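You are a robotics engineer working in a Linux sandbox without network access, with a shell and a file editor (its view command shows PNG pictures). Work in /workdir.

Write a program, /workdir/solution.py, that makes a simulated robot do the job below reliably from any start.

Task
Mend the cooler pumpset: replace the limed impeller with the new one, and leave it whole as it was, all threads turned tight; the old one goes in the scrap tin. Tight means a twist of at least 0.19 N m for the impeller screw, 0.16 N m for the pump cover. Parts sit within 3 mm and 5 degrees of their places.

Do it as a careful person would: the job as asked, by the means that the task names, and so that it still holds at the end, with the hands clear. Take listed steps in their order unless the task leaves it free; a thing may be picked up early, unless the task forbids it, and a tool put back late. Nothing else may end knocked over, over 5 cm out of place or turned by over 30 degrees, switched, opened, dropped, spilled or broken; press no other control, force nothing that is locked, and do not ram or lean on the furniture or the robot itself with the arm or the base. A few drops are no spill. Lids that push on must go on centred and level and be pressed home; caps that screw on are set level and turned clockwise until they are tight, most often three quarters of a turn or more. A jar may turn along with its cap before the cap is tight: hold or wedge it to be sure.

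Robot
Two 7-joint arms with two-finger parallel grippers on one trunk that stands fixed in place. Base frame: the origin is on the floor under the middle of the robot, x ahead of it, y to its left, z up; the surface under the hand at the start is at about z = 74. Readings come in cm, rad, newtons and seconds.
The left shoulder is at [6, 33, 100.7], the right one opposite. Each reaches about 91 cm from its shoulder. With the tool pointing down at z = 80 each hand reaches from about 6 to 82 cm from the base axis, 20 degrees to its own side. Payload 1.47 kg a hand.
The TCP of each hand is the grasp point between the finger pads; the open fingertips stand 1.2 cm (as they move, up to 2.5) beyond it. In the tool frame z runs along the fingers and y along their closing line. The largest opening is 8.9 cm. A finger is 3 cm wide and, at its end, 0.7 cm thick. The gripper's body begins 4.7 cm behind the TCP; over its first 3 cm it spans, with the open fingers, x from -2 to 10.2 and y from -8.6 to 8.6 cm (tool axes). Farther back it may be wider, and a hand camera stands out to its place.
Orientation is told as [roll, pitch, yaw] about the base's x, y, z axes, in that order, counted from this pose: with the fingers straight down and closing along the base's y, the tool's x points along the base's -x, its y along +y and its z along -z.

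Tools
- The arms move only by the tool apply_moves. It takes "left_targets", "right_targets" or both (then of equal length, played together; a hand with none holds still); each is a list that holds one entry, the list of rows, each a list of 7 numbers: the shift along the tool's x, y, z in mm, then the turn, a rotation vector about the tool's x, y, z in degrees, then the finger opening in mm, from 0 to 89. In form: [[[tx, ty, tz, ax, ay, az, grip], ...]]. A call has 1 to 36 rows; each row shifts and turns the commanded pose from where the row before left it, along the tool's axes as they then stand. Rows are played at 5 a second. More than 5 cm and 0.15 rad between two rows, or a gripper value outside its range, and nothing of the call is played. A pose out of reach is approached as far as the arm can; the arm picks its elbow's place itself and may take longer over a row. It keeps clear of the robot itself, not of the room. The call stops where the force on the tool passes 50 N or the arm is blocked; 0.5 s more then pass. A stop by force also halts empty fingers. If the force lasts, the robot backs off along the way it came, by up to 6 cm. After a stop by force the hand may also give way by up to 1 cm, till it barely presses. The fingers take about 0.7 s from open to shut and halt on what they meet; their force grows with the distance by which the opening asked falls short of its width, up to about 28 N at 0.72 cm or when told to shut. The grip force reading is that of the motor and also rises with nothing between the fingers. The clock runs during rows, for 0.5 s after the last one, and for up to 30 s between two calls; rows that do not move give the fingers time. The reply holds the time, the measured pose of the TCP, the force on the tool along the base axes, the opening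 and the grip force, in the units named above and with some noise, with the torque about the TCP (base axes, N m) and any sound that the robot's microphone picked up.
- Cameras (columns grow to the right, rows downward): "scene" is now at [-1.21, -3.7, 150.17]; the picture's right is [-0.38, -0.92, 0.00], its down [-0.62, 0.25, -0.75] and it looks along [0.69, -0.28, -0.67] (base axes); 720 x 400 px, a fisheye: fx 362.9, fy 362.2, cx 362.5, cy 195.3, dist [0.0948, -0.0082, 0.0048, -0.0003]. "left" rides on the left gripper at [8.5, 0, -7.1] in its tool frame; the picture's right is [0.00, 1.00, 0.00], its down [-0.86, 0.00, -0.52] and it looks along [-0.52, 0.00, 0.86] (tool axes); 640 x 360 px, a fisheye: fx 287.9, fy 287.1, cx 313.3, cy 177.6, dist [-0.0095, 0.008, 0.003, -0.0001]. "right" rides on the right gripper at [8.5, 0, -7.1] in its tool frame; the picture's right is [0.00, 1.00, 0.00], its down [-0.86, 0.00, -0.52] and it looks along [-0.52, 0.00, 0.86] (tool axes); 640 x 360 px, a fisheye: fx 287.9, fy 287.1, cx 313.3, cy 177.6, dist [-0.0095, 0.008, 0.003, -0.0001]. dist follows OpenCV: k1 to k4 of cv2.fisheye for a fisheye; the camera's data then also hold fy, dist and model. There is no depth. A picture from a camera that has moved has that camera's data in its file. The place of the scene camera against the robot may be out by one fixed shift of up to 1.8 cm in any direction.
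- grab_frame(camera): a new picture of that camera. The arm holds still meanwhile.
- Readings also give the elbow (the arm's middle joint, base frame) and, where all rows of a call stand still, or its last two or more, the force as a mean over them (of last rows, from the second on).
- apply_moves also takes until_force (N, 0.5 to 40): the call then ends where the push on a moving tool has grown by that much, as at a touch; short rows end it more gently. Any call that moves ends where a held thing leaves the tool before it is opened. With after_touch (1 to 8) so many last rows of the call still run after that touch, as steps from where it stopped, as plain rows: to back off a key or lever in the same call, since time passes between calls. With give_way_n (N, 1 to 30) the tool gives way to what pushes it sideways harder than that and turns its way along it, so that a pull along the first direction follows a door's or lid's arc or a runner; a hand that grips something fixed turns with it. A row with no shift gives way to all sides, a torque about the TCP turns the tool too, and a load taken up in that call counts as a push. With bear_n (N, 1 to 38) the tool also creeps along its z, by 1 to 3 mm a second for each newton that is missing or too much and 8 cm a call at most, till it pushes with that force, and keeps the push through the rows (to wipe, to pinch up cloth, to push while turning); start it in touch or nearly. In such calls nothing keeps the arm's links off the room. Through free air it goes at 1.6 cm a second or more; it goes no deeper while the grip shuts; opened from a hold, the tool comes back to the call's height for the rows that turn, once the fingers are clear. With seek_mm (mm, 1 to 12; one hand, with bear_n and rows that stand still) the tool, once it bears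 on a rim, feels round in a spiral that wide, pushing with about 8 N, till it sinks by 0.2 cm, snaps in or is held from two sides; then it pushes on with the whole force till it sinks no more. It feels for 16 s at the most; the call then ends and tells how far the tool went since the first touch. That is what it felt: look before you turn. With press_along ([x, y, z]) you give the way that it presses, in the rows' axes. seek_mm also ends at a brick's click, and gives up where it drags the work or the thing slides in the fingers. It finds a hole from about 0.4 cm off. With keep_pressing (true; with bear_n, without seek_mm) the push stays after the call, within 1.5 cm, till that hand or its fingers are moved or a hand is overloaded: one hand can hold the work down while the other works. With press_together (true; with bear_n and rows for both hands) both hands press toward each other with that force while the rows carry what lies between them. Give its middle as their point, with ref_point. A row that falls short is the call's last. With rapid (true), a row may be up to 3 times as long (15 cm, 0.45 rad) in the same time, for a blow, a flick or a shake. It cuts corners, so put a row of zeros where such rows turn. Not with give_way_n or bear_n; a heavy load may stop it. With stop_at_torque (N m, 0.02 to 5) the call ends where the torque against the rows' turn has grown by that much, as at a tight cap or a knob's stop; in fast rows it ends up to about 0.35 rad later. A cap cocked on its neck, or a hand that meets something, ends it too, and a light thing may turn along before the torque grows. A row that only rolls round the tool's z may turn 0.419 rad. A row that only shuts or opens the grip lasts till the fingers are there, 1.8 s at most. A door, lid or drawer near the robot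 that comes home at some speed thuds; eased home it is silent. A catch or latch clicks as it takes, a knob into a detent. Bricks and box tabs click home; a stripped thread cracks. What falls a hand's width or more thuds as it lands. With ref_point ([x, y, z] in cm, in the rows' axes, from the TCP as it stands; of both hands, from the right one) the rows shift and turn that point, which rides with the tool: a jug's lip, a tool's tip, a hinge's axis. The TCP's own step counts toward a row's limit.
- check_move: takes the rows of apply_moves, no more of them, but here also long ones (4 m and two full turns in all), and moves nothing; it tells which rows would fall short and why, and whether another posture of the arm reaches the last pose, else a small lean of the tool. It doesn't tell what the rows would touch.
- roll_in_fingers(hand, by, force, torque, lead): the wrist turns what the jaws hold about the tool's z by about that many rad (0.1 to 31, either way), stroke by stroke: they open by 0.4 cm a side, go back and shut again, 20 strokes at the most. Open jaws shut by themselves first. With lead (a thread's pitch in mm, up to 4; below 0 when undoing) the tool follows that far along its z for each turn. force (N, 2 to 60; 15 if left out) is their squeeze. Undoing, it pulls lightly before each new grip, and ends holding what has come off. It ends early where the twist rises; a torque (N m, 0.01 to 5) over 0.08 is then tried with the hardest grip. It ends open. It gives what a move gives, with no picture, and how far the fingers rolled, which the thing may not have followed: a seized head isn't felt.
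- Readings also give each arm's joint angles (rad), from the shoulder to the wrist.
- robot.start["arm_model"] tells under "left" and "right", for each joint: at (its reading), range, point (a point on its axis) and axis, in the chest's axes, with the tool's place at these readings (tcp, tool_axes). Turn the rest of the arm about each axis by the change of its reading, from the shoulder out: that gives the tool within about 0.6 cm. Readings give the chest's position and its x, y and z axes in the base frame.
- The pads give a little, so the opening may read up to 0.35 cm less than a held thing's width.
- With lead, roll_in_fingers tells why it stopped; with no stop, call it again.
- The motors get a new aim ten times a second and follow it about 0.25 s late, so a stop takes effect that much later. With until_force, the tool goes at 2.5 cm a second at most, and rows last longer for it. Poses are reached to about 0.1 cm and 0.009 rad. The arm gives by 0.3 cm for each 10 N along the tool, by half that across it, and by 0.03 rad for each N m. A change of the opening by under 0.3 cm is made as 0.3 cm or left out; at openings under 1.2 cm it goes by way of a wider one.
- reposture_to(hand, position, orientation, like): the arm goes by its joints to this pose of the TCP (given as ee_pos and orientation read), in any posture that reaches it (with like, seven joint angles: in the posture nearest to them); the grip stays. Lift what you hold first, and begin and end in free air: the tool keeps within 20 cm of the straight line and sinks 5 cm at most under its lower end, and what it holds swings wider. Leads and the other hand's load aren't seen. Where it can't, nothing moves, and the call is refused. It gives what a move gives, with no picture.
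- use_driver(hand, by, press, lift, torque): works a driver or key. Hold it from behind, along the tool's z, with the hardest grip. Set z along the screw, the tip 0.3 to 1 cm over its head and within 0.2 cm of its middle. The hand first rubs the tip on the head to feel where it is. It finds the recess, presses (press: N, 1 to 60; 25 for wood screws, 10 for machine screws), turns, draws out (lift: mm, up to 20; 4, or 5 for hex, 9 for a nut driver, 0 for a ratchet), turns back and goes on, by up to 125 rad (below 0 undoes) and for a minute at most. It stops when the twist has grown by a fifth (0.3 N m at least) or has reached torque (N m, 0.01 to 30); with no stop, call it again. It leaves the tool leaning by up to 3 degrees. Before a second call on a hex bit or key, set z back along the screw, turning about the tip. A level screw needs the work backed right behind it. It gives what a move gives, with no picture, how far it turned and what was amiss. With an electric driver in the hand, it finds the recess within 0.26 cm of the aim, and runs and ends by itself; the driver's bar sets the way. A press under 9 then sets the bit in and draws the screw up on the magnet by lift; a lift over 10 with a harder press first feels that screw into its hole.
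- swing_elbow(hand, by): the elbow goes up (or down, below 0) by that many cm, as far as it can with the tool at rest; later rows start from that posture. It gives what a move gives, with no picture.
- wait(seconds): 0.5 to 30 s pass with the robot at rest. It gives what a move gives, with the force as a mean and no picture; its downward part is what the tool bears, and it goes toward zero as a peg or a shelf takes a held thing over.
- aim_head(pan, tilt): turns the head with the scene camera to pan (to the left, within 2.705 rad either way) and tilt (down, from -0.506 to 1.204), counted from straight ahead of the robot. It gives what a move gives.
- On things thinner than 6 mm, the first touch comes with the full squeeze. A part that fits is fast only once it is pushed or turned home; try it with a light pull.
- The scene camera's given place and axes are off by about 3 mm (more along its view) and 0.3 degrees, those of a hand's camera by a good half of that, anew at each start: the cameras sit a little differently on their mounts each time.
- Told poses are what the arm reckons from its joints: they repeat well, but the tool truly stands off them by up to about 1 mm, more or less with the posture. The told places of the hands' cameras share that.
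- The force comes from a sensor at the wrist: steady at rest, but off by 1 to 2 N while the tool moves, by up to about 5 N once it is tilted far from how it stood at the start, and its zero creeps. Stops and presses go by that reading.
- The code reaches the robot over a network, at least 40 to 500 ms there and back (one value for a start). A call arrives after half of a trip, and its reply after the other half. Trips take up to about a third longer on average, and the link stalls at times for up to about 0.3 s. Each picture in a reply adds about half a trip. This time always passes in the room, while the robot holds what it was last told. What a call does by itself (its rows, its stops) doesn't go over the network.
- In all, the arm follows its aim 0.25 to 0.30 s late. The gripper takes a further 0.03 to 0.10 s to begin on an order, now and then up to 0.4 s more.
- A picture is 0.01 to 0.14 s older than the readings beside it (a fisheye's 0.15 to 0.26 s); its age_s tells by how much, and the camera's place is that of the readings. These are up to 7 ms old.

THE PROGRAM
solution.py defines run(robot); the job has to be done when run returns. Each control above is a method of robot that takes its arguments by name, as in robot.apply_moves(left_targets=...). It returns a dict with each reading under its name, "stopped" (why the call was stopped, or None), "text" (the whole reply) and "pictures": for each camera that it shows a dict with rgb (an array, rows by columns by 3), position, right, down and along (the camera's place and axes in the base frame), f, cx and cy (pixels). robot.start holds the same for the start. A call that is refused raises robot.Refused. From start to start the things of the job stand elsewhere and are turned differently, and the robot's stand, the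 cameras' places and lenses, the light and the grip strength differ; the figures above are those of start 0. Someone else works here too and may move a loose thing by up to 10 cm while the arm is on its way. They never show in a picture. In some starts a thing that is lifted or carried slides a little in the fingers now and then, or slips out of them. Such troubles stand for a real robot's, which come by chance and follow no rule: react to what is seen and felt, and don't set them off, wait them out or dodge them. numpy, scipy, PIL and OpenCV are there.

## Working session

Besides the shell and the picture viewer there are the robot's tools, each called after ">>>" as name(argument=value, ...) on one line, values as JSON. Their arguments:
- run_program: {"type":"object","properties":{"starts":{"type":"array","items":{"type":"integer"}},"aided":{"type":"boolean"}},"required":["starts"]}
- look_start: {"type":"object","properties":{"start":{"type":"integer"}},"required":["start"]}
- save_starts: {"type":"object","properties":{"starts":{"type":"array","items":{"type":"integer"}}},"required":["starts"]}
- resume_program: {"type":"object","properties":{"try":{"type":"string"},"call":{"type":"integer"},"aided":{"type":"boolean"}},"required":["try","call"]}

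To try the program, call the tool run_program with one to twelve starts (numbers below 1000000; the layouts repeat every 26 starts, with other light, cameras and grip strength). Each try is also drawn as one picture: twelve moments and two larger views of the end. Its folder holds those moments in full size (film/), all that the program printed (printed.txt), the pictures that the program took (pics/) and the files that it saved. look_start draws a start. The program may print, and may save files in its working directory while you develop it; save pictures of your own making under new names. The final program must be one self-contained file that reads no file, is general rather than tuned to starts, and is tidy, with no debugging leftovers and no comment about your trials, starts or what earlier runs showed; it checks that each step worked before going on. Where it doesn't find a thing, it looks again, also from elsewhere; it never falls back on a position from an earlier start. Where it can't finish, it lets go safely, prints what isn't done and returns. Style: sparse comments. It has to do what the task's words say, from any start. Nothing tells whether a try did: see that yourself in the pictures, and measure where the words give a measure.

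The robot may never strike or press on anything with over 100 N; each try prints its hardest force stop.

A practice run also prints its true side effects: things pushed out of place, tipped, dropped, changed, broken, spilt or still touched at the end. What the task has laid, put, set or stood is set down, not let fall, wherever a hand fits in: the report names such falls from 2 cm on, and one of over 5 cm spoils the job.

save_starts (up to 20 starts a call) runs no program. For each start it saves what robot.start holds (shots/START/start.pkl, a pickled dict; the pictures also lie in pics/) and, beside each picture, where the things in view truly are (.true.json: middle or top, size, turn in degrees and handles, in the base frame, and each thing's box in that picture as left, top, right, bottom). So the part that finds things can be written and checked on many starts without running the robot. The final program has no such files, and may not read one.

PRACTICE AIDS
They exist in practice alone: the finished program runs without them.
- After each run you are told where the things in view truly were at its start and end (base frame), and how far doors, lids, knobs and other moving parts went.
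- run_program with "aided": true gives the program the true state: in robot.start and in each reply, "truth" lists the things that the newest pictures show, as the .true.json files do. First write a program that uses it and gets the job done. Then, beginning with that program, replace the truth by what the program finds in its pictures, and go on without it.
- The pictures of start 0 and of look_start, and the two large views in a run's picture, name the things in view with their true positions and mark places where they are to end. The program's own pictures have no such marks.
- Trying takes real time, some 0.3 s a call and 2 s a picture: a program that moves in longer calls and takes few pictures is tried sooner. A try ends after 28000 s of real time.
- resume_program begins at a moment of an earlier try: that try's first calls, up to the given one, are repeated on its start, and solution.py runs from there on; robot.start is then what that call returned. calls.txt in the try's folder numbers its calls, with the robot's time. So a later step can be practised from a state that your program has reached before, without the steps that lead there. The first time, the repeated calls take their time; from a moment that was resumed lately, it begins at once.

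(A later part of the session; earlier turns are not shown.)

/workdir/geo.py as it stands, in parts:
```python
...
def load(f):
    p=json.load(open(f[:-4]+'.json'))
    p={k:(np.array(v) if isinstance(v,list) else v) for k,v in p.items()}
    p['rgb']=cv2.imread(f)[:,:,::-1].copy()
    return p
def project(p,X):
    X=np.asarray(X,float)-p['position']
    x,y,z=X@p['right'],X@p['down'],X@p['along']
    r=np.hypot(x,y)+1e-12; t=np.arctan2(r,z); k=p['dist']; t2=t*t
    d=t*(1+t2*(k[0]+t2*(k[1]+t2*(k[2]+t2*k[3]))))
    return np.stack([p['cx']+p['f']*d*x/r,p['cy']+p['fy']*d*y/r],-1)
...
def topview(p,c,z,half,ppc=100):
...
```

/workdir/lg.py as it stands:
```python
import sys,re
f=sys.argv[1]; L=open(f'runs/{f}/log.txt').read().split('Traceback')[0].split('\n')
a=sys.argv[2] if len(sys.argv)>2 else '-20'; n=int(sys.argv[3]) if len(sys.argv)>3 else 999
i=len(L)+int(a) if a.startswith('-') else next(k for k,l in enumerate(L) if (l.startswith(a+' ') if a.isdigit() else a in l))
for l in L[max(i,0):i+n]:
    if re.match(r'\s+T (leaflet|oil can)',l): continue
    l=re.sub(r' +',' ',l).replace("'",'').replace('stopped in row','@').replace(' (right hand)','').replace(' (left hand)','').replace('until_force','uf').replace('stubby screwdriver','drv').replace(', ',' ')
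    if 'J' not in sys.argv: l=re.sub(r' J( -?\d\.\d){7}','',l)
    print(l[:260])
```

```bash
cd /workdir && python3 lg.py 021_start283 "STEP remove_strainer" 95 | grep -v "grab_frame" | cut -c1-180
```

```text
 >> STEP remove_strainer
24 t52.9 R r5 [64.95 -9.98 96.13] [ 0.1 -0.2 -8.5] F [0.1 0.0 0.1] Tz 0.03 w 2.77 
25 t56.8 R r15 {uf: 40} [64.99 -10.02 100.4] [ 0.2 -0.2 -8.6] F [0.1 -0.2 -0.5] Tz 0.01 w 2.77 heard: pop
 T pump strainer [65.0 -10.0 95.6] tilt 0 yaw -90.0 rel [0.01 0.01 4.8 ]
26 t60.8 R r21 [55.98 -28.01 93.77] [ -0.3 0.3 -69.6] F [0.1 -0.1 -0.9] Tz 0.02 w 0.0 @ 17: the held thing left the tool heard: thud
 T pump strainer [55.7 -28.1 78.1] tilt 0 yaw -148.0 
 >> TROUBLE the strainer slipped out of the fingers
27 t63.1 R r6 [55.56 -24.03 86.03] [ 0. 0.2 -84.4] F [0.3 -0.1 -0.2] Tz 0.0 w 8.89 
 T pump strainer [55.7 -28.1 77.8] tilt 0 yaw -148.0 
29 t67.5 R r14 [59.66 -29.69 85.97] [ -0.1 0.2 155.8] F [0.1 0.1 0.0] Tz 0.0 w 8.89 
31 t71.7 R r14 [52.72 -30.32 86.01] [ 0. -0.1 35.6] F [0.3 0.1 0.0] Tz 0.01 w 8.89 
 >> find strainer [ 55.98 -28.01 76. ] [ 55.57 -28.03 79.87] [ 0.01 -0.04 -1. ] 0.87
 >> across strainer 177.39 7.0 Pose(p=array([ 55.6  -28.18 77.12]) yaw=np.float64(-258.71523448539494) tilt=array([-0. -0. 0.])) 177.39
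33 t75.6 R r8 [55.61 -28.17 84.02] [ 0.1 0.2 101.4] F [0.3 -0.1 -0.1] Tz 0.01 w 8.89 
34 t80.5 R r20 {uf: 3.0} [55.58 -28.2 76.99] [ 0.2 0.2 101.4] F [0.0 0.1 0.1] Tz 0.01 w 8.89 
35 t82.8 R r2 [55.61 -28.17 77.05] [ 0.2 0.2 101.4] F [0.1 0.1 -0.2] Tz 0.02 w 6.88 
 T pump strainer [55.6 -28.1 77.8] tilt 0 yaw -148.0 rel [-0.07 -0. -0.75]
36 t85.7 R r36 [55.61 -28.14 104.4] [ 0.2 0.1 101.4] F [0.3 0.2 -0.1] Tz 0.01 w 0.0 @ 10: the held thing left the tool heard: thud
 T new impeller [71.6 -21.5 75.4] tilt 0 yaw 122.0 
 T pump strainer [81.1 -16.7 77.9] tilt 109 yaw 82.0 
 >> TROUBLE the strainer slipped out of the fingers
37 t88.4 R r9 [52.32 -30.49 85.95] [ 0. 0.2 35.8] F [0.1 -0.1 -0.1] Tz 0.01 w 8.89 
 T pump strainer [84.5 -22.3 77.5] tilt 90 yaw 89.0 
39 t92.8 R r15 [59.22 -29.83 85.97] [ -0.1 -0.2 155.5] F [0.2 0.0 0.2] Tz 0.01 w 8.89 
41 t97.1 R r14 [55.26 -24.13 86.02] [ 0.1 0. -84.6] F [0.0 0.3 -0.1] Tz 0.02 w 8.89 
 >> find strainer [ 55.61 -28.14 76. ] None None 0.0
43 t101.6 R r15 [54.96 -54.02 101.97] [ 0. 0.3 -113.3] F [-0.1 0.1 -0.1] Tz 0.01 w 8.89 
44 t104.3 L reposture_to [42.01 40.07 111.0] [-17. -1.2 41.1] F [0.2 0.0 -0.2] Tz -0.01 w 8.89 
45 t106.8 R reposture_to [41.98 -40.05 110.98] [ 17.1 -1.2 -41. ] F [0.0 0.1 -0.1] Tz 0.01 w 8.89 
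46 t108.3 R aim_head {pan: -0.3 tilt: 0.9} [41.99 -40.02 111.0] [ 17.1 -1.1 -41.1] F [0.1 0.2 0.0] Tz 0.01 w 8.89 
 T impeller screw [65.0 -10.0 91.4] tilt 0 yaw -90.0 
 >> find strainer None [ 88.18 -22.42 77.19] [-1. 0. 0.04] 0.86
50 t115.8 L reposture_to [54.97 53.98 102.01] [ 0. 0.3 -156.8] F [0.2 -0.3 0.0] Tz -0.01 w 8.89 
51 t118.5 L r9 [55.04 53.99 101.95] [ 0.1 0.3 83.3] F [0.4 0.1 -0.2] Tz -0.01 w 8.89 
52 t122.7 R reposture_to [54.97 -53.99 101.99] [ 0. 0. 156.8] F [0.3 0.2 0.1] Tz 0.02 w 8.89 
53 t127.9 R r21 [83.4 -18.58 87.23] [ 18. 1.1 -82.3] F [0.0 0.2 0.1] Tz 0.01 w 8.89 
55 t133.6 R r21 [87.34 -24.05 87.03] [-12.9 22.7 155.3] F [-0.3 0.3 0.1] Tz 0.0 w 8.89 
57 t139.6 R r23 [81.0 -24.9 87.26] [-5.5 -8.7 38. ] F [0.0 0.1 0.0] Tz 0.01 w 8.89 
 >> find strainer [ 84.68 -22.4 77.32] [ 88.32 -22.39 77.48] [-1. 0.04 0.03] 0.83
 >> across strainer 88.17 2.42 Pose(p=array([ 84.4  -22.23 78.2 ]) yaw=np.float64(-182.29840412768942) tilt=array([ -1.4  -34.97 0. ])) -53.17
59 t148.3 R r32 [84.44 -22.25 85.08] [ 0. 35.2 177.8] F [-0.6 0.0 0.0] Tz 0.03 w 8.89 
60 t153.2 R r20 {uf: 3.0} [84.39 -22.28 78.3] [ 0. 35.2 177.8] F [-0.5 0.3 0.3] Tz 0.01 w 8.89 
61 t155.4 R r2 [84.37 -22.27 78.37] [ 0. 35.2 177.8] F [-0.5 0.2 -0.2] Tz 0.01 w 6.92 
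 T pump strainer [84.5 -22.3 77.4] tilt 90 yaw 89.0 rel [-0.45 0.02 0.87]
62 t163.7 R r36 [41.11 3.97 81.81] [ 0.1 -30. 177.7] F [0.0 0.1 -1.1] Tz 0.0 w 6.92 
 T pump strainer [40.4 4.0 81.3] tilt 25 yaw 26.0 rel [-0.36 -0. 0.8 ]
63 t165.0 R r2 [41.07 4.01 80.89] [ 0.1 -29.9 177.7] F [0.2 0.5 -1.1] Tz 0.02 w 6.92 
 T pump strainer [40.3 4.0 80.3] tilt 25 yaw 26.0 rel [-0.37 0.04 0.89]
64 t167.5 R r13 {uf: 2.5} [41.17 3.98 79.43] [ 0.1 -30. 177.7] F [0.1 0.5 -0.4] Tz 0.04 w 6.92 @ 8: TOUCH
 T pump strainer [40.4 4.0 78.9] tilt 25 yaw 26.0 rel [-0.4 0.01 0.84]
 >> put strainer [42. 4. 74.] 0.11
65 t169.5 R r3 [41.17 4.01 82.41] [ 0.1 -29.9 177.7] F [-0.2 0.5 -0.7] Tz 0.02 w 8.51 
 T pump strainer [44.6 3.7 77.8] tilt 0 yaw 6.0 rel [5.28 0.17 2.28]
66 t174.8 R r22 [39.74 0.14 88.54] [ 0.1 -0.1 77. ] F [-0.1 -0.1 -0.3] Tz 0.01 w 8.89 
68 t178.2 R r10 [44.46 5.17 88.53] [ -0.2 -0.1 -162.9] F [-0.3 0.1 -0.3] Tz 0.01 w 8.89 
70 t181.7 R r10 [37.73 6.74 88.58] [ 0. 0. -43.] F [0.0 0.1 -0.1] Tz 0.01 w 8.89 
 >> find strainer [40.65 4.04 78.56] [44.54 3.68 79.86] [ 0.02 -0.01 -1. ] 0.81
72 t184.8 R r4 [41.85 6.51 86.35] [ 0. 0. -46.4] F [-0.3 0.1 -0.1] Tz 0.01 w 8.89 
74 t188.1 R r10 [48.53 4.52 86.35] [ -0.1 -0.2 -166.5] F [-0.1 0.1 -0.6] Tz 0.0 w 8.89 
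76 t191.6 R r10 [43.46 -0.23 86.38] [ 0. 0.1 73.6] F [-0.1 0.2 -0.2] Tz 0.01 w 8.89 
 >> find strainer [44.61 3.65 76.36] [44.4 3.8 79.86] [ 0.04 -0.04 -1. ] 0.87
 >> across strainer 176.91 7.0 Pose(p=array([44.53 3.66 77.11]) yaw=np.float64(-228.91802728252094) tilt=array([-0. -0. 0.])) 176.91
78 t195.3 R r7 [44.48 3.63 84.04] [ 0. 0. 131.1] F [-0.2 0.3 -0.4] Tz 0.01 w 8.89 
79 t200.2 R r20 {uf: 3.0} [44.56 3.66 77.05] [ 0. 0. 131.1] F [-0.2 0.3 -0.2] Tz 0.01 w 8.89 
80 t202.3 R r2 [44.56 3.64 77.07] [ 0. 0. 131.1] F [-0.2 0.2 -0.2] Tz 0.02 w 6.76 
81 t210.1 R r34 [44.39 2.57 78.38] [ -0.3 65.9 145.4] F [-4.2 -1.4 15.1] Tz 0.06 w 6.76 
 T pump strainer [43.8 3.0 78.6] tilt 66 yaw 40.0 rel [-0.1 -0.02 -0.76]
82 t211.3 R r12 {uf: 2.5} [44.29 2.49 78.4] [ 0. 65.6 146.2] F [-1.4 1.1 -0.5] Tz 0.07 w 6.76 @ 2: TOUCH
 T pump strainer [43.7 2.9 78.7] tilt 66 yaw 40.0 rel [-0.02 -0.01 -0.78]
 >> put strainer [42. 4. 74.] 2.17
 >> TROUBLE the strainer does not come down
83 t216.9 R r23 [44.35 2.62 78.38] [ 0.1 65.6 145.9] F [-4.3 -1.6 14.7] Tz 0.03 w 6.76 
 T pump strainer [43.8 3.0 78.7] tilt 66 yaw 40.0 rel [ 0.02 -0. -0.74]
84 t218.2 R r12 {uf: 2.5} [44.3 2.58 78.4] [ -0.4 65.2 145.9] F [-1.3 0.8 0.4] Tz 0.1 w 6.76 @ 2: TOUCH
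 T pump strainer [43.7 3.0 78.7] tilt 65 yaw 40.0 rel [-0.03 -0.02 -0.79]
 >> put strainer [42. 4. 74.] 2.17
```

```bash
cd /workdir && grep -n "TROUBLE\|STEP" runs/021_start277/log.txt | tr '\n' ' ' | sed 's/  */ /g'; echo; python3 lg.py 021_start277 "STEP scrap_old" 62 | grep -v "grab_frame" | cut -c1-180
```

```text
1: >> STEP survey 15: >> STEP locate_pump 35: >> STEP remove_strainer 46: >> STEP remove_cover 77: >> STEP loosen_screw 110: >> STEP remove_impeller 162: >> STEP fit_impeller 199: >> STEP fit_screw 284: >> STEP tighten_screw 323: >> STEP fit_cover 356: >> STEP fit_strainer 367: >> TROUBLE the fingers missed the strainer 383: >> STEP fit_strainer 408: >> STEP scrap_old 420: >> TROUBLE the limed impeller slipped out of the fingers 438: >> TROUBLE the limed impeller slipped out of the fingers 501: >> TROUBLE the limed impeller is not to be found 562: >> TROUBLE the limed impeller is not to be found 620: >> TROUBLE the limed impeller is not to be found 683: >> TROUBLE the limed impeller is not to be found 
 >> STEP scrap_old
 >> plan limed impeller 0.0 Pose(p=array([58.  2.  78.15]) yaw=np.float64(239.19855402386318) tilt=array([ 0. -0. 0.]))
250 t681.9 R r18 [55.09 -54.09 102.15] [ -0.2 -0.1 -113. ] F [-0.7 0.2 1.2] Tz -0.01 w 0.0 
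251 t686.6 L r20 [57.88 1.95 84.3] [ 0.2 -0.2 -120.7] F [-0.3 -0.1 0.8] Tz 0.0 w 4.05 
 >> sight limed impeller [57.97 2.29 74. ] 1.0
253 t688.0 L r2 [57.85 2.28 80.38] [ -0.1 -0.2 -120.8] F [-0.5 0.4 0.5] Tz -0.01 w 4.05 
254 t689.6 L r5 {uf: 5.0} [57.89 2.28 78.22] [ -0.1 -0.2 -120.8] F [-0.3 0.1 0.8] Tz -0.01 w 4.05 
255 t690.9 L r1 [57.89 2.28 78.24] [ -0.1 -0.2 -120.8] F [-0.4 0.2 1.1] Tz -0.01 w 1.89 
 T limed impeller [57.8 2.0 75.4] tilt 0 yaw -114.0 rel [-0.28 0.07 2.84]
256 t692.4 L r16 [57.83 2.28 88.58] [ -0.2 -0.2 -120.8] F [0.0 0.4 0.2] Tz 0.0 w 0.0 @ 5: the held thing left the tool
 T limed impeller [57.0 2.6 75.4] tilt 0 yaw -72.0 
 >> TROUBLE the limed impeller slipped out of the fingers
257 t693.8 L r4 [59.89 5.75 85.97] [ -0.1 -0.1 -120.6] F [-0.4 0.3 0.7] Tz -0.01 w 8.87 
259 t697.4 L r14 [59.74 -1.21 94.0] [ -0.2 0.1 119.3] F [-0.2 0.5 0.4] Tz -0.01 w 8.87 
261 t700.3 L r10 [53.84 2.35 85.97] [ 0. 0.1 -0.7] F [-0.6 0.1 0.9] Tz -0.01 w 8.87 
 >> find limed impeller [57.83 2.28 76. ] [57.82 2.07 74.84] [-0.66 0.6 -0.44] 0.71
 >> across limed impeller 116.33 2.88 Pose(p=array([56.69 3.09 75.74]) yaw=np.float64(-42.451117376853006) tilt=array([-16.87 -18.45 -0. ])) 91.33
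263 t706.1 L r21 [55.02 53.98 101.99] [-0.1 0. 83.3] F [-0.3 0.1 0.5] Tz -0.02 w 8.87 
264 t711.4 R r23 [56.54 3.02 81.18] [ -0.2 -24.8 -42.2] F [-0.4 0.2 0.4] Tz -0.01 w 5.71 
265 t715.1 R r16 {uf: 3.0} [56.59 3.01 76.62] [ -0.1 -24.8 -42.2] F [-0.5 0.0 1.2] Tz -0.01 w 5.71 @ 16: TOUCH
266 t716.3 R r3 {uf: 3.0} [56.57 3.03 76.62] [ -0.1 -24.8 -42.2] F [-0.6 0.0 1.1] Tz 0.0 w 5.71 @ 2: TOUCH
267 t718.3 R r2 [56.53 3.05 76.88] [ 0. -24.9 -42.3] F [-0.7 -0.5 3.4] Tz -0.01 w 3.6 
268 t726.2 R r36 [47.47 0.25 104.63] [ 45.1 35.2 -162.4] F [-0.6 -0.1 -0.7] Tz 0.04 w 3.6 
 T limed impeller [48.5 -0.7 103.7] tilt 74 yaw 180.0 rel [0.03 0.04 1.68]
269 t728.2 R r23 [44.45 -0.66 104.59] [ -0.1 64.8 137.8] F [-0.9 -0.5 -1.4] Tz 0.11 w 0.65 @ 8: the held thing left the tool heard: thud
 T limed impeller [35.5 19.6 77.0] tilt 69 yaw -106.0 
 >> TROUBLE the limed impeller slipped out of the fingers
270 t729.5 R r1 [44.44 -0.66 104.59] [ 0.2 64.8 138. ] F [-0.7 -0.3 -1.4] Tz 0.08 w 2.28 heard: thud thud
 T limed impeller [16.2 88.1 6.4] tilt 131 yaw -138.0 
271 t735.2 R r25 [43.07 -4.42 86.0] [-0.1 -0.1 70.2] F [-0.6 0.2 1.2] Tz -0.02 w 8.87 
 T limed impeller [35.3 110.9 1.4] tilt 113 yaw -124.0 
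273 t738.1 R r10 [48.38 0.04 85.96] [ 0. -0.2 -170.2] F [-0.5 0.3 1.1] Tz -0.02 w 8.87 
275 t740.9 R r10 [41.95 2.4 85.98] [ 0. -0.1 -50. ] F [-0.5 0.1 1.1] Tz -0.02 w 8.87 
 >> find limed impeller [44.45 -0.66 76. ] [ 57.55 -10.51 81.91] [-0.48 0.04 -0.87] 0.3
277 t744.6 R r10 [55.44 -6.83 91.05] [ -0.1 0.1 -66.2] F [-0.6 0.2 1.1] Tz -0.02 w 8.87 
279 t748.6 R r16 [61.0 -10.95 95.07] [ -0.1 0. 173.8] F [-0.6 0.3 1.0] Tz -0.02 w 8.87 
281 t752.6 R r16 [54.7 -13.73 91.06] [ 0.2 0. 53.7] F [-0.5 0.0 1.1] Tz -0.02 w 8.87 
 >> find limed impeller [ 57.06 -10.47 81.04] [ 66.26 -12.01 78.81] [ 0.66 -0.68 0.33] 0.39
283 t756.1 R r9 [64.24 -15.65 101.16] [ 0.1 -0.1 48.3] F [-0.7 0.0 1.3] Tz -0.02 w 8.87 
285 t759.1 R r11 [70.75 -13.43 101.16] [ -0.9 1.8 168.3] F [-0.7 0.3 1.2] Tz -0.02 w 8.87 
287 t762.1 R r11 [65.64 -8.89 101.17] [ 0.1 0. -71.7] F [-0.5 0.1 1.2] Tz -0.02 w 8.87 
 >> find limed impeller [ 66.92 -12.69 79.14] [66.67 -7.34 74.61] [-0.92 0.39 -0.09] 0.38
289 t765.5 R r9 [64.09 -3.33 84.42] [ 0.1 -0.1 -66.5] F [-0.5 0.4 1.2] Tz -0.02 w 8.87 
291 t769.7 R r17 [69.49 -7.45 102.51] [ -2.1 4.1 173.4] F [-0.7 0.3 1.0] Tz -0.03 w 8.87 
293 t772.7 R r11 [63.41 -10.18 102.49] [ 0.2 -0.1 53.5] F [-0.6 0.3 1.0] Tz -0.01 w 8.87 
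 >> find limed impeller [65.75 -6.95 74.52] [66.7 -7.36 74.56] [-0.95 0.3 -0.08] 0.36
```

```bash
cd /workdir && for s in 264 262; do n=$(grep -n "TROUBLE the .* arm did not" runs/021_start$s/log.txt | head -1 | cut -d: -f1); sed -n "$((n-7)),$((n+4))p" runs/021_start$s/log.txt | grep -v "  T " | sed 's/  */ /g' | cut -c1-420; echo; done; n=$(grep -n "TROUBLE the fingers missed the strainer" runs/021_start277/log.txt | head -1 | cut -d: -f1); sed -n "$((n-10)),$((n))p" runs/021_start277/log.txt | sed 's/  */ /g' | cut -c1-200
```

```text
92 t322.8 L r13 [64.95, 5.09, 94.35] [ -0.2 0.1 -55.3] F [-2.3, -0.3, -0.1] Tz -0.09 w 0.88 J 0.9 0.8 -0.7 1.1 0.5 1.4 2.4 
93 t326.8 L r16 [65.05, 5.09, 94.77] [ 0.1 -0.1 4.5] F [-0.2, -0.5, 0.2] Tz -0.01 w 1.36 J 0.3 0.7 0.2 1.1 -0.1 1.3 -2.6 
94 t329.5 L r9 {'until_force': 2.0} [64.99, 5.09, 94.34] [ 0.1 -0.1 4.6] F [-0.2, -0.1, 0.3] Tz -0.02 w 1.36 J 0.3 0.7 0.2 1.1 -0.1 1.3 -2.6 stopped in row 9 (left hand): TOUCH
95 t330.7 L r2 [64.97, 5.03, 94.35] [ 0. -0.1 4.6] F [-0.3, -1.3, -0.1] Tz -0.03 w 0.88 J 0.3 0.7 0.2 1.1 -0.1 1.3 -2.6 
 >> screw height 0.03
 >> plan screwdriver 0.17 Pose(p=array([ 69.18, -21.93, 81.95]), yaw=np.float64(-271.2396534529231), tilt=array([-0., 0., 0.]))
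96 t331.8 L r18 [65.04, 5.11, 102.04] [-0.2 -0.1 4.7] F [-0.1, -0.1, 0.4] Tz -0.03 w 0.0 J 0.4 0.7 0.2 0.9 -0.1 1.6 -2.6 stopped in row 3 (left hand): the held thing left the tool
 >> TROUBLE the left arm did not get where it should
 >> STEP remove_impeller
97 t333.3 L r4 [64.97, 5.05, 96.64] [-0.1 0.1 4.6] F [-0.2, -0.2, 0.0] Tz -0.01 w 2.48 J 0.3 0.7 0.2 1.1 -0.1 1.4 -2.6 
98 t335.1 L r3 [65.0, 5.04, 95.68] [-0.1 0.1 4.6] F [-0.1, -0.3, 0.0] Tz -0.02 w 0.0 J 0.3 0.7 0.2 1.1 -0.1 1.4 -2.6 
99 t338.1 L r16 {'until_force': 2.0} [65.02, 5.09, 94.66] [-0.1 0.2 4.6] F [-0.3, 0.0, 0.7] Tz -0.02 w 0.0 J 0.3 0.7 0.2 1.1 -0.1 1.3 -2.6 stopped in row 12 (left hand): TOUCH

141 t372.4 R r2 [64.96, 0.06, 94.56] [ 0. 0. -0.8] F [-0.4, 0.1, 3.5] Tz 0.0 w 0.89 J 0.2 0.9 0.7 0.9 -0.5 1.5 -2.4 
 >> screw height 0.22
142 t376.0 R r13 {'stop_at_torque': 0.08} [64.97, 0.03, 94.48] [ 0. -0.2 59.1] F [-0.1, 0.2, 3.5] Tz 0.0 w 0.89 J 0.6 0.8 -0.1 0.9 0.1 1.4 2.6 
143 t379.9 R r16 [64.97, -0.01, 94.71] [ 0.1 0. -0.6] F [0.0, 0.3, 0.6] Tz 0.0 w 1.37 J 0.2 0.9 0.7 0.9 -0.5 1.5 -2.4 
144 t382.0 R r9 {'until_force': 2.0} [64.99, 0.04, 94.35] [ 0.2 -0.1 -0.8] F [0.2, 0.4, 1.1] Tz -0.01 w 1.49 J 0.2 0.9 0.7 0.9 -0.5 1.5 -2.4 stopped in row 7 (right hand): TOUCH
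145 t383.0 R r2 [64.99, 0.04, 94.32] [ 0.2 -0.1 -0.8] F [0.3, 0.9, 0.6] Tz -0.01 w 1.51 J 0.2 0.9 0.7 0.9 -0.5 1.5 -2.4 stopped in row 2 (right hand): the held thing left the tool
 >> TROUBLE the right arm did not get where it should
146 t383.9 R r1 [64.99, 0.04, 94.32] [ 0.2 -0.1 -0.8] F [0.1, 0.6, 0.8] Tz 0.0 w 3.07 J 0.2 0.9 0.7 0.9 -0.5 1.5 -2.4 
 >> STEP fit_screw
147 t385.5 R r5 [64.98, 0.03, 96.65] [ 0.2 0. -0.8] F [-0.1, 0.1, 0.7] Tz 0.0 w 2.47 J 0.2 0.9 0.7 0.8 -0.5 1.5 -2.4 
148 t387.3 R r3 [64.9, -0.01, 95.65] [-0.3 0. -0.8] F [0.0, 0.2, 0.7] Tz 0.0 w 0.0 J 0.2 0.9 0.7 0.8 -0.5 1.5 -2.4 

 >> plan strainer 0.0 Pose(p=array([ 58. , -30. , 82.65]), yaw=np.float64(-176.69813432556498), tilt=array([ 0., -0., 0.]))
217 t616.9 R r17 [58.04, -30.08, 88.66] [ -0.1 -0.2 -176.2] F [-0.9, 0.1, 0.9] Tz -0.02 w 5.0 J -0.1 0.3 0.2 2.0 -0.1 0.9 0.0 
218 grab_frame {'camera': 'right'}
 >> sight strainer [ 58.13 -29.76 74. ] 0.9
219 t618.1 R r2 [58.26, -29.83, 85.15] [ 0. -0.1 -176.2] F [-0.9, 0.2, 0.9] Tz -0.02 w 5.0 J -0.1 0.3 0.2 2.0 -0.1 0.8 0.0 
 T pump strainer [58.8, -22.7, 77.8] tilt 0 yaw -149.0 
220 t619.7 R r5 {'until_force': 5.0} [58.25, -29.81, 82.66] [ -0.1 -0.2 -176.7] F [-1.0, 0.1, 0.9] Tz -0.02 w 5.0 J -0.1 0.4 0.2 2.0 -0.1 0.8 0.1 
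 T pump strainer [58.9, -21.4, 77.8] tilt 0 yaw -149.0 
221 t620.9 R r1 [58.26, -29.8, 82.66] [ -0.1 -0.2 -176.7] F [-0.9, 0.2, 0.9] Tz -0.02 w 0.0 J -0.1 0.4 0.2 2.0 -0.1 0.8 0.1 
222 t622.0 R r1 [58.26, -29.81, 82.66] [ -0.1 -0.2 -176.7] F [-0.9, 0.1, 0.6] Tz -0.01 w 1.6 J -0.1 0.4 0.2 2.0 -0.1 0.8 0.1 
 >> TROUBLE the fingers missed the strainer
```

```bash
cd /workdir && n=$(grep -n "TROUBLE the limed impeller does not" runs/021_start267/log.txt | head -1 | cut -d: -f1); sed -n "$((n-9)),$((n+1))p" runs/021_start267/log.txt | sed 's/  */ /g; s/stops so far.*//; s/ J [-0-9. ]*/ /' | cut -c1-200; echo; n=$(grep -n "TROUBLE the screw slipped" runs/021_start267/log.txt | head -1 | cut -d: -f1); sed -n "$((n-9)),$((n+3))p" runs/021_start267/log.txt | sed 's/  */ /g; s/stops so far[^N]*N//; s/ J [-0-9. ]*/ /' | cut -c1-200; echo;  n=$(grep -n "TROUBLE the limed impeller slipped" runs/021_start268/log.txt | head -1 | cut -d: -f1); sed -n "$((n-5)),$((n+40))p" runs/021_start268/log.txt | grep -v grab_frame | sed 's/  */ /g; s/stops so far[^N]*N//; s/ J [-0-9. ]*/ /' | cut -c1-170
```

```text
 >> screw height 0.43
109 t407.3 R r13 [65.04, -10.02, 94.8] [-0.1 0. -8.5] F [0.1, 0.1, 0.1] Tz 0.0 w 0.87 
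110 t408.9 R r3 [65.06, -10.04, 95.01] [-0.2 -0.1 -8.7] F [-0.2, 0.0, -0.1] Tz 0.0 w 0.87 
111 t410.5 R r3 {'until_force': 2.5} [65.06, -10.06, 95.41] [-0.1 -0.1 -8.7] F [-0.2, 0.1, 0.1] Tz 0.0 w 0.87 
112 t413.3 R r8 {'until_force': 2.0} [65.09, -10.03, 94.84] [-0.1 -0.1 -8.7] F [-0.3, 0.2, 0.5] Tz 0.02 w 0.87 stopped in row 8 (right hand): TOUCH 
113 t414.9 R r2 [65.09, -10.03, 94.84] [-0.2 -0.1 -8.7] F [0.0, 0.2, 0.2] Tz 0.01 w 3.0 
114 t416.7 R r4 {'until_force': 5.0} [65.13, -10.1, 93.08] [-0.2 -0.1 -8.7] F [0.0, 0.0, 0.2] Tz -0.01 w 3.0 
115 t418.5 R r3 [65.11, -10.05, 93.06] [-0.1 -0.1 -8.7] F [-0.2, 0.2, 0.3] Tz -0.01 w 1.88 
116 t420.6 R r12 {'until_force': 10} [65.05, -10.06, 93.49] [-0.2 -0.1 -8.6] F [-0.1, 0.1, 0.0] Tz 0.0 w 1.84 stopped in row 6 (right hand): TOUCH 
 >> TROUBLE the limed impeller does not come off
117 t422.0 R r1 [65.05, -10.05, 93.54] [-0.2 -0.1 -8.6] F [0.0, 0.1, 0.1] Tz 0.0 w 3.44 

175 t566.9 R r5 {'until_force': 3.0} [54.33, 5.78, 79.51] [ -0.1 0.1 -140.8] F [-0.3, 0.1, 0.2] Tz 0.01 w 2.2 
176 t570.9 R r10 [54.34, 5.78, 79.67] [ -0.1 0. -51.2] F [-0.2, 0.1, -0.1] Tz 0.01 w 1.41 
 T impeller screw [54.2, 5.9, 76.5] tilt 0 yaw -35.0 rel [ 0.18 -0.03 3.17]
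177 t573.0 R r8 {'until_force': 2.0} [54.32, 5.79, 79.43] [ -0.2 0. -51.2] F [-0.3, 0.1, 0.4] Tz 0.01 w 1.41 stopped in row 6 (right hand): TOUCH 
178 t574.6 R r2 [54.34, 5.81, 79.46] [ -0.1 0. -50.7] F [-0.5, -0.4, 1.9] Tz 0.01 w 0.87 
179 t576.4 R r4 [54.28, 5.79, 81.2] [ -0.1 0. -50.7] F [-0.3, 0.1, 0.0] Tz 0.01 w 0.87 
 T impeller screw [54.2, 5.9, 78.3] tilt 0 yaw -35.0 rel [0.14 0.01 2.9 ]
180 t580.2 R r18 [64.98, -9.89, 96.88] [ 0.1 0.1 -9. ] F [-0.1, 0.1, 0.0] Tz 0.01 w 0.0 stopped in row 15 (right hand): the held thing left the tool heard: thud 
 T impeller screw [35.6, 0.9, 74.6] tilt 66 yaw 124.0 
 >> TROUBLE the screw slipped out of the fingers
181 t583.3 R r9 [63.47, -6.08, 98.15] [ 0. 0.2 -68.8] F [-0.3, 0.0, 0.1] Tz 0.0 w 8.87 
 T impeller screw [34.3, 1.6, 74.5] tilt 61 yaw 40.0 
182 grab_frame {'camera': 'right'}

229 t687.6 L r2 [50.13, 4.03, 80.27] [ -0.1 0. -123.4] F [0.0, 0.4, -0.2] Tz 0.01 w 4.09 
230 t689.5 L r5 {'until_force': 5.0} [50.07, 4.0, 78.15] [ -0.1 0. -123.5] F [-0.4, 0.1, 0.0] Tz 0.02 w 4.09 
231 t690.9 L r1 [50.07, 4.01, 78.14] [ 0.1 0.1 -123.5] F [-0.2, -0.2, 0.2] Tz 0.02 w 1.89 
232 t692.9 L r18 [49.94, 4.03, 90.97] [ 0.1 0.1 -123.5] F [-0.6, 0.8, 0.3] Tz 0.02 w 0.0 stopped in row 6 (left hand): the held thing left the tool
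 T limed impeller [50.1, 4.5, 75.4] tilt 0 yaw -69.0 
 >> TROUBLE the limed impeller slipped out of the fingers
233 t694.5 L r4 [52.11, 7.4, 85.98] [ 0. 0.2 -123.4] F [0.0, -0.1, 0.1] Tz 0.02 w 8.89 
235 t699.6 L r18 [51.76, 0.45, 92.0] [ -0.1 0.1 116.7] F [-0.9, 0.0, 0.0] Tz 0.03 w 8.89 
237 t704.5 L r18 [45.89, 4.26, 85.96] [-0.1 0.2 -3.2] F [-0.4, 0.2, 0.3] Tz 0.02 w 8.89 
 >> find limed impeller [49.94 4.03 76. ] [50.19 4.47 73.86] [-0.01 -0.01 1. ] 0.85
 >> STEP scrap_old
 >> plan limed impeller 0.0 Pose(p=array([50.18, 4.46, 78.15]), yaw=np.float64(237.1410885612754), tilt=array([ 0., -0., 0.]))
239 t709.8 L r15 [50.27, 4.45, 84.17] [ -0.1 0.1 -122.9] F [-0.6, -0.3, 0.4] Tz 0.02 w 4.13 
 >> sight limed impeller [50.18 4.49 74. ] 0.98
241 t711.6 L r2 [50.17, 4.46, 80.31] [ -0.1 0.1 -122.9] F [0.2, 0.0, 0.0] Tz 0.02 w 4.13 
242 t713.5 L r5 {'until_force': 5.0} [50.19, 4.43, 78.15] [ -0.1 0.1 -122.9] F [-0.4, 0.3, 0.0] Tz 0.02 w 4.13 
243 t715.1 L r1 [50.17, 4.46, 78.13] [ -0.1 0.1 -122.9] F [-0.4, 0.3, 0.3] Tz 0.02 w 1.89 
244 t719.5 L r18 [73.79, 18.34, 91.16] [ -0.1 0.1 -122.9] F [-0.2, 0.1, 0.1] Tz 0.02 w 1.89 
 T limed impeller [73.8, 18.4, 88.4] tilt 0 yaw -69.0 rel [ 0.05 -0.02 2.76]
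 >> sight scrap tin [73.75 18.88 74. ] 0.67
246 t722.8 L r9 [73.72, 18.87, 80.03] [ -0.1 0.1 -122.9] F [-0.3, 0.1, 0.3] Tz 0.02 w 1.89 
 T limed impeller [73.7, 18.9, 77.3] tilt 0 yaw -69.0 rel [ 0.01 -0.03 2.73]
247 t725.3 L r12 {'until_force': 2.5} [73.82, 18.83, 78.57] [ -0.1 0.1 -122.9] F [-0.4, 0.0, 0.5] Tz 0.02 w 1.89 stopped in row 9 (left hand): TOUCH
 T limed impeller [73.8, 18.9, 75.8] tilt 0 yaw -69.0 rel [ 0.04 -0.05 2.77]
 >> put limed impeller [73.75 18.88 74.4 ] 0.02
248 t727.0 L r3 [73.82, 18.84, 81.6] [ 0. 0.1 -122.9] F [-0.4, 0.1, 0.2] Tz 0.01 w 3.46 
249 t729.1 L r6 [73.78, 18.83, 87.38] [ -0.1 0.1 -122.9] F [0.0, 0.0, 0.0] Tz 0.01 w 3.46 
 >> sight limed impeller [73.77 18.76 74.4 ] 0.87
 >> STEP stand_back
251 t734.0 L r17 [55.03, 53.98, 101.98] [ 0.1 0. -122.9] F [-0.5, 0.1, -0.2] Tz 0.02 w 3.46 
```

```bash
cd /workdir && ls runs/021_start267/pics | tail -14 | tr '\n' ' '; python3 - <<'EOF'
import glob,numpy as np,cv2
from geo import *
fs=sorted(glob.glob('runs/021_start267/pics/*.png'))[-6:]
out=[]
for f in fs:
    p=load(f); uv=project(p,[34.3,1.6,74.5]); print(f,uv,np.linalg.norm(p['position']-[34.3,1.6,74.5]))
    u,v=np.int32(uv); im=cv2.copyMakeBorder(p['rgb'][:,:,::-1],40,40,40,40,cv2.BORDER_CONSTANT)
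    if 0<=u<p['rgb'].shape[1] and 0<=v<p['rgb'].shape[0]: out.append(cv2.resize(im[v+10:v+70,u+10:u+70],None,fx=5,fy=5,interpolation=cv2.INTER_CUBIC))
f=[x for x in sorted(glob.glob('runs/021_start267/pics/*_right.png'))][-5]
p=load(f); u,v=np.int32(project(p,[54.2,5.9,76.5])); print(f)
out.append(cv2.resize(p['rgb'][v-50:v+50,u-50:u+50,::-1],None,fx=3,fy=3,interpolation=cv2.INTER_CUBIC))
cv2.imwrite('v/a.png',np.hstack(out))
EOF
```

```text
210_right.json 210_right.png 220_right.json 220_right.png 222_right.json 222_right.png 224_right.json 224_right.png 225_left.json 225_left.png 226_right.json 226_right.png 227_scene.json 227_scene.png runs/021_start267/pics/220_right.png [105.42069011 -24.3977489 ] 40.32082464434477
runs/021_start267/pics/222_right.png [276.56078504 298.05195445] 54.52098586782891
runs/021_start267/pics/224_right.png [547.66017797  73.60328144] 43.70042791552505
runs/021_start267/pics/225_left.png [ 421.34496291 -250.72783735] 59.191116732158385
runs/021_start267/pics/226_right.png [547.65997613  73.59745156] 43.70042791552505
runs/021_start267/pics/227_scene.png [355.1660541  275.51936992] 82.31034321396066
runs/021_start267/pics/210_right.png
```

View /workdir/v/a.png

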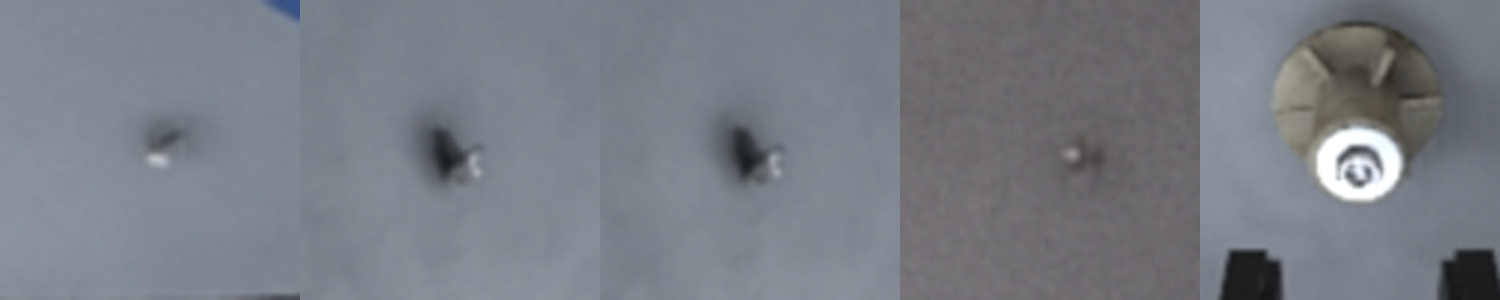

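```bash
cd /workdir && python3 - <<'EOF'
import glob,numpy as np,cv2
from geo import *
out=[]
def best(run,pt,n=1):
    fs=sorted(glob.glob(f'runs/{run}/pics/*_right.png')+glob.glob(f'runs/{run}/pics/*_left.png'))
    L=[]
    for f in fs:
        import json
        j=json.load(open(f[:-4]+'.json')); d=np.array(pt)-j['position']
        if d@np.array(j['along'])/np.linalg.norm(d)>0.85: L.append((np.linalg.norm(d),f))
    return [f for _,f in sorted(L)[:n]]
for run,pt,half in [('021_start260',[43.8,-19,76.8],2),('021_start260',[69,-26,79],2),('021_start267',[54.2,5.9,77],2)]:
    for f in best(run,pt,1):
        p=load(f); print(f,p['position']); out.append(topview(p,pt,pt[2],half,100))
cv2.imwrite('v/a.png',np.hstack(out))
EOF
grep -n "screw.*size\|'impeller screw'" -r runs/021_start260/pics/*.json | head -2 | cut -c1-300
```

```text
runs/021_start260/pics/141_right.png [ 51.8  -16.09  91.2 ]
runs/021_start260/pics/204_right.png [ 69.   -40.23  94.97]
runs/021_start267/pics/210_right.png [60.63 11.32 91.24]
```

View /workdir/v/a.png

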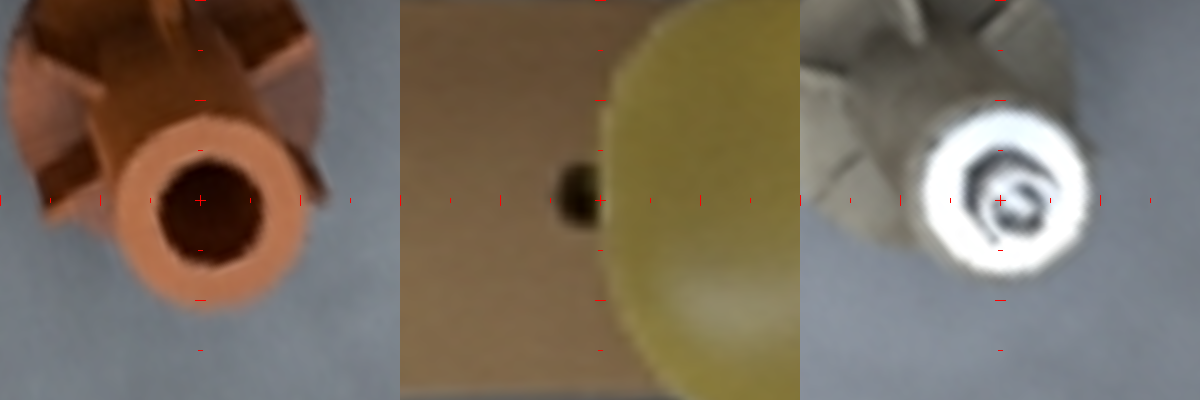

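```bash
cd /workdir && n=$(grep -n "TROUBLE there is no room" runs/021_start268/log.txt | head -1 | cut -d: -f1); sed -n "$((n-9)),$((n+8))p" runs/021_start268/log.txt | grep -v grab_frame | sed 's/  */ /g; s/ J [-0-9. ]*/ /' | cut -c1-170; grep -h ">> put\|>> cover\|>> top\|>> insert\|>> seek\|>> hole" runs/021_start2{60,62,68,73,76,79,81}/log.txt | sed 's/   >> //; s/\[.*\]//' | awk '{k=$1" "$2; if($1=="cover")k="cover"; a[k]=a[k]" "$NF} END{for(k in a)print k":"a[k]}' | sort; python3 lg.py 021_start260 "STEP fit_cover" 60 | grep -v " T \|grab" | tail -38 | cut -c1-150
```

```text
 T stubby screwdriver [68.9, -31.6, 79.5] tilt 83 yaw 95.0 
 >> STEP fit_cover
 >> plan cover 0.55 Pose(p=array([50. , -8. , 76.7]), yaw=np.float64(-315.3955492539951), tilt=array([-0., 0., 0.]))
183 t557.1 R r22 [50.02, -7.92, 83.96] [ 0. 0.2 44.5] F [0.1, 0.1, 0.0] Tz -0.01 w 7.73 
 T pump cover [51.2, -16.0, 75.9] tilt 0 yaw 55.0 
 T pump cover [51.3, -16.1, 75.9] tilt 0 yaw 55.0 
 >> sight cover [ 51.21 -16.06 74. ] 0.78
 >> plan cover 6.36 Pose(p=array([ 51.21, -16.06, 76.7 ]), yaw=np.float64(-279.4630527941526), tilt=array([-0., 0., 0.]))
 >> TROUBLE there is no room to grip the cover
 >> STEP fit_cover
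 >> plan cover 0.02 Pose(p=array([ 51.21, -16.06, 76.7 ]), yaw=np.float64(-54.46305279415259), tilt=array([0., 0., 0.]))
185 t562.6 R r20 [51.18, -16.01, 83.99] [ -0.1 0.1 -54.6] F [0.0, -0.1, 0.0] Tz -0.01 w 7.73 
 >> sight cover [ 51.46 -16.34 74. ] 1.0
187 t564.4 R r2 [51.43, -16.32, 81.3] [ -0.1 0.1 -54.7] F [0.1, 0.0, -0.1] Tz -0.03 w 7.73 
188 t567.3 R r10 {'until_force': 5.0} [51.45, -16.28, 76.67] [ 0. 0.1 -54.6] F [0.0, -0.3, 0.1] Tz 0.0 w 7.73 
189 t569.3 R r1 [51.45, -16.32, 76.7] [ -0.1 0.1 -54.7] F [0.1, -0.1, 0.0] Tz -0.01 w 5.6 
cover: 714.89 714.6 715.45 715.76 714.57 715.71 722.21
hole screwdriver: 0.06 0.07 -0.04 -0.01 0.05 0.01 0.06 0.04 -0.0 -0.01 -0.04 0.04 -0.0 -0.02 0.08 -0.03 -0.42 -0.18
insert cover: -0.01 0.0 -0.0 -0.02 -0.0 0.15 -0.05
insert new: 0.01 -0.02 -0.08 0.06 2.66 0.07 -0.0
insert screw: 0.02 0.04 0.03 0.04 0.05 0.03 0.2
insert strainer: 0.12 0.15 0.07 0.12 0.14 0.22 0.14
put cover: 0.04 0.02 0.07 0.02 0.06 0.04 0.04 -0.07 0.02
put limed: 0.14 0.01 0.08 -0.02 0.09 0.02 0.02 0.01 0.01 0.01 -0.11 0.18 0.04 0.06
put new: -0.02 -0.03 -0.02 0.06
put strainer: -0.01 0.01 0.11 0.01 0.02 -0.06 -0.04
seek 0.01: 0.01
top cover: 0.01 -0.0 -0.02 -0.01 -0.0 -0.02 -0.02 0.02 -0.01 0.01 -0.01 -0.01 -0.02 0.02
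top new: -0.03 -0.02 -0.02 0.01 -0.03 -0.03 0.02
top screw: 0.03 0.01 0.02 0.13 0.01 0.02 -0.0 0.01 0.03 0.04 0.14 0.03 0.01 0.01 -0.01
top strainer: 0.02 -0.02 0.03 -0.01 0.05 -0.01 0.0 0.01 0.02 0.01 -0.11 0.0 0.04 0.02
190 t546.2 R r8 [50.29 -8.02 76.66] [ 0. 0.3 134.9] F [-0.2 0.0 -0.1] Tz 0.01 w 5.6 
191 t552.0 R r26 [65.01 -4.95 94.45] [ 0.2 0. -4.8] F [-0.5 0.1 0.1] Tz 0.01 w 5.6 
192 t556.0 R r21 {uf: 2.5} [65.01 -5.05 92.01] [ 0.1 0. -4.8] F [-0.4 -0.2 0.4] Tz 0.01 w 5.56 @ 17: TOUCH
 >> insert cover -0.01
193 t558.6 R r10 {stop_at_torque: 0.28} [65.01 -5.0 91.85] [ 0.2 0. 138.6] F [0.1 0.0 0.3] Tz 0.01 w 5.56 
194 t563.3 R r14 [65.0 -5.02 91.8] [ 0. -0.2 -4.5] F [-0.3 0.3 0.0] Tz 0.0 w 5.56 
195 t565.9 R r10 {stop_at_torque: 0.28} [65.03 -5.03 91.64] [ 0. 0.1 138.3] F [0.7 0.4 0.2] Tz -0.01 w 5.56 
196 t570.5 R r14 [65.05 -5.03 91.59] [-0.1 -0.1 -4.3] F [-0.3 0.1 0.1] Tz 0.01 w 5.6 
197 t573.1 R r10 {stop_at_torque: 0.28} [65.0 -5.02 91.43] [ 0. -0.1 138.2] F [0.1 0.5 -0.2] Tz -0.01 w 5.6 
198 t577.6 R r14 [65.04 -5.05 91.41] [ 0.1 -0.2 -4.7] F [-0.3 -0.1 -0.2] Tz 0.0 w 5.56 
199 t582.1 R r35 {stop_at_torque: 0.28} [65.01 -5.04 91.38] [ 0.2 -0.2 -68.5] F [-1.1 0.0 0.0] Tz -0.21 w 5.56 @ 17: the torque grew by the amount ask
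 >> cover 714.89
200 t583.1 R r1 [65.01 -5.04 91.4] [ 0.2 -0.2 -68. ] F [-0.2 -0.2 0.0] Tz 0.0 w 7.16 
201 t585.6 R r5 [64.99 -4.99 95.91] [ 0.2 -0.2 -68. ] F [-0.4 0.2 0.1] Tz 0.0 w 0.0 
202 t588.2 R r15 {uf: 2.0} [65.03 -5.01 94.96] [ 0.2 -0.2 -68. ] F [-0.6 -0.2 0.4] Tz 0.0 w 0.0 @ 10: TOUCH
203 t589.0 R r1 [65.0 -5.01 95.6] [ 0.3 -0.2 -68. ] F [-0.3 0.0 -0.2] Tz 0.0 w 0.0 
 >> top cover -0.0
 >> STEP fit_strainer
 >> plan strainer 0.02 Pose(p=array([ 56.  -22.  82.65]) yaw=np.float64(-182.59258147259925) tilt=array([-0. -0. 0.]))
204 t593.0 R r17 [56.03 -22.1 88.66] [ 0.1 0.1 177.6] F [-0.5 0.0 0.0] Tz 0.0 w 5.0 
 >> sight strainer [ 55.81 -21.93 74. ] 0.95
206 t594.1 R r2 [55.86 -21.96 85.07] [ 0.1 0.1 177.6] F [-0.4 0.2 0.2] Tz 0.0 w 5.0 
207 t595.7 R r5 {uf: 5.0} [55.82 -21.96 82.6] [ 0.1 0.1 177.6] F [-0.5 0.1 0.0] Tz 0.01 w 5.0 
208 t596.9 R r1 [55.82 -21.96 82.62] [ 0.1 0.1 177.6] F [-0.4 0.1 0.0] Tz 0.01 w 2.76 
209 t599.5 R r8 [55.85 -22.03 82.66] [ 0. -0.1 -92.3] F [-0.1 0.1 0.2] Tz 0.0 w 2.76 
210 t604.3 R r21 [65.03 -5.05 101.17] [-0.2 -0.1 -4.6] F [-0.5 0.1 -0.5] Tz 0.01 w 2.76 
211 t608.5 R r19 {uf: 2.5} [65.03 -5.01 96.29] [-0.2 -0.1 -4.6] F [-0.1 0.3 0.0] Tz 0.0 w 2.76 @ 18: TOUCH
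 >> insert strainer 0.12
212 t613.5 R r23 {uf: 36} [65.06 -5.03 95.93] [ 0. -0.8 -4.7] F [-1.0 -0.5 1.9] Tz 0.0 w 2.76 @ 22: TOUCH heard: snap
213 t614.7 R r3 [65.08 -5.03 95.93] [ 0. -0.2 -4.5] F [2.1 1.1 -2.3] Tz 0.03 w 2.76 
214 t615.7 R r1 [65.01 -5.02 96.15] [ 0. -0.2 -4.5] F [-0.6 0.0 0.2] Tz 0.01 w 4.32 
215 t617.7 R r4 [64.96 -5.06 98.51] [ 0. 0.3 -4.5] F [-0.2 0.3 -0.2] Tz -0.01 w 0.0 
216 t620.4 R r15 {uf: 2.0} [65.01 -5.0 97.54] [ 0. 0.3 -4.5] F [-0.7 0.0 0.5] Tz 0.0 w 0.0 @ 10: TOUCH
217 t621.1 R r1 [64.99 -5.02 98.15] [ 0. 0.3 -4.5] F [-0.5 0.2 -0.1] Tz -0.01 w 0.0 
 >> top strainer -0.02
 >> STEP scrap_old
 >> plan limed impeller 0.0 Pose(p=array([44.  2.  78.15]) yaw=np.float64(230.79279649503215) tilt=array([ 0. -0. 0.]))
218 t625.8 R r20 [55.1 -54.07 102.09] [ -0.3 -0.2 -113.2] F [-0.3 0.3 -0.1] Tz 0.0 w 0.0 
```

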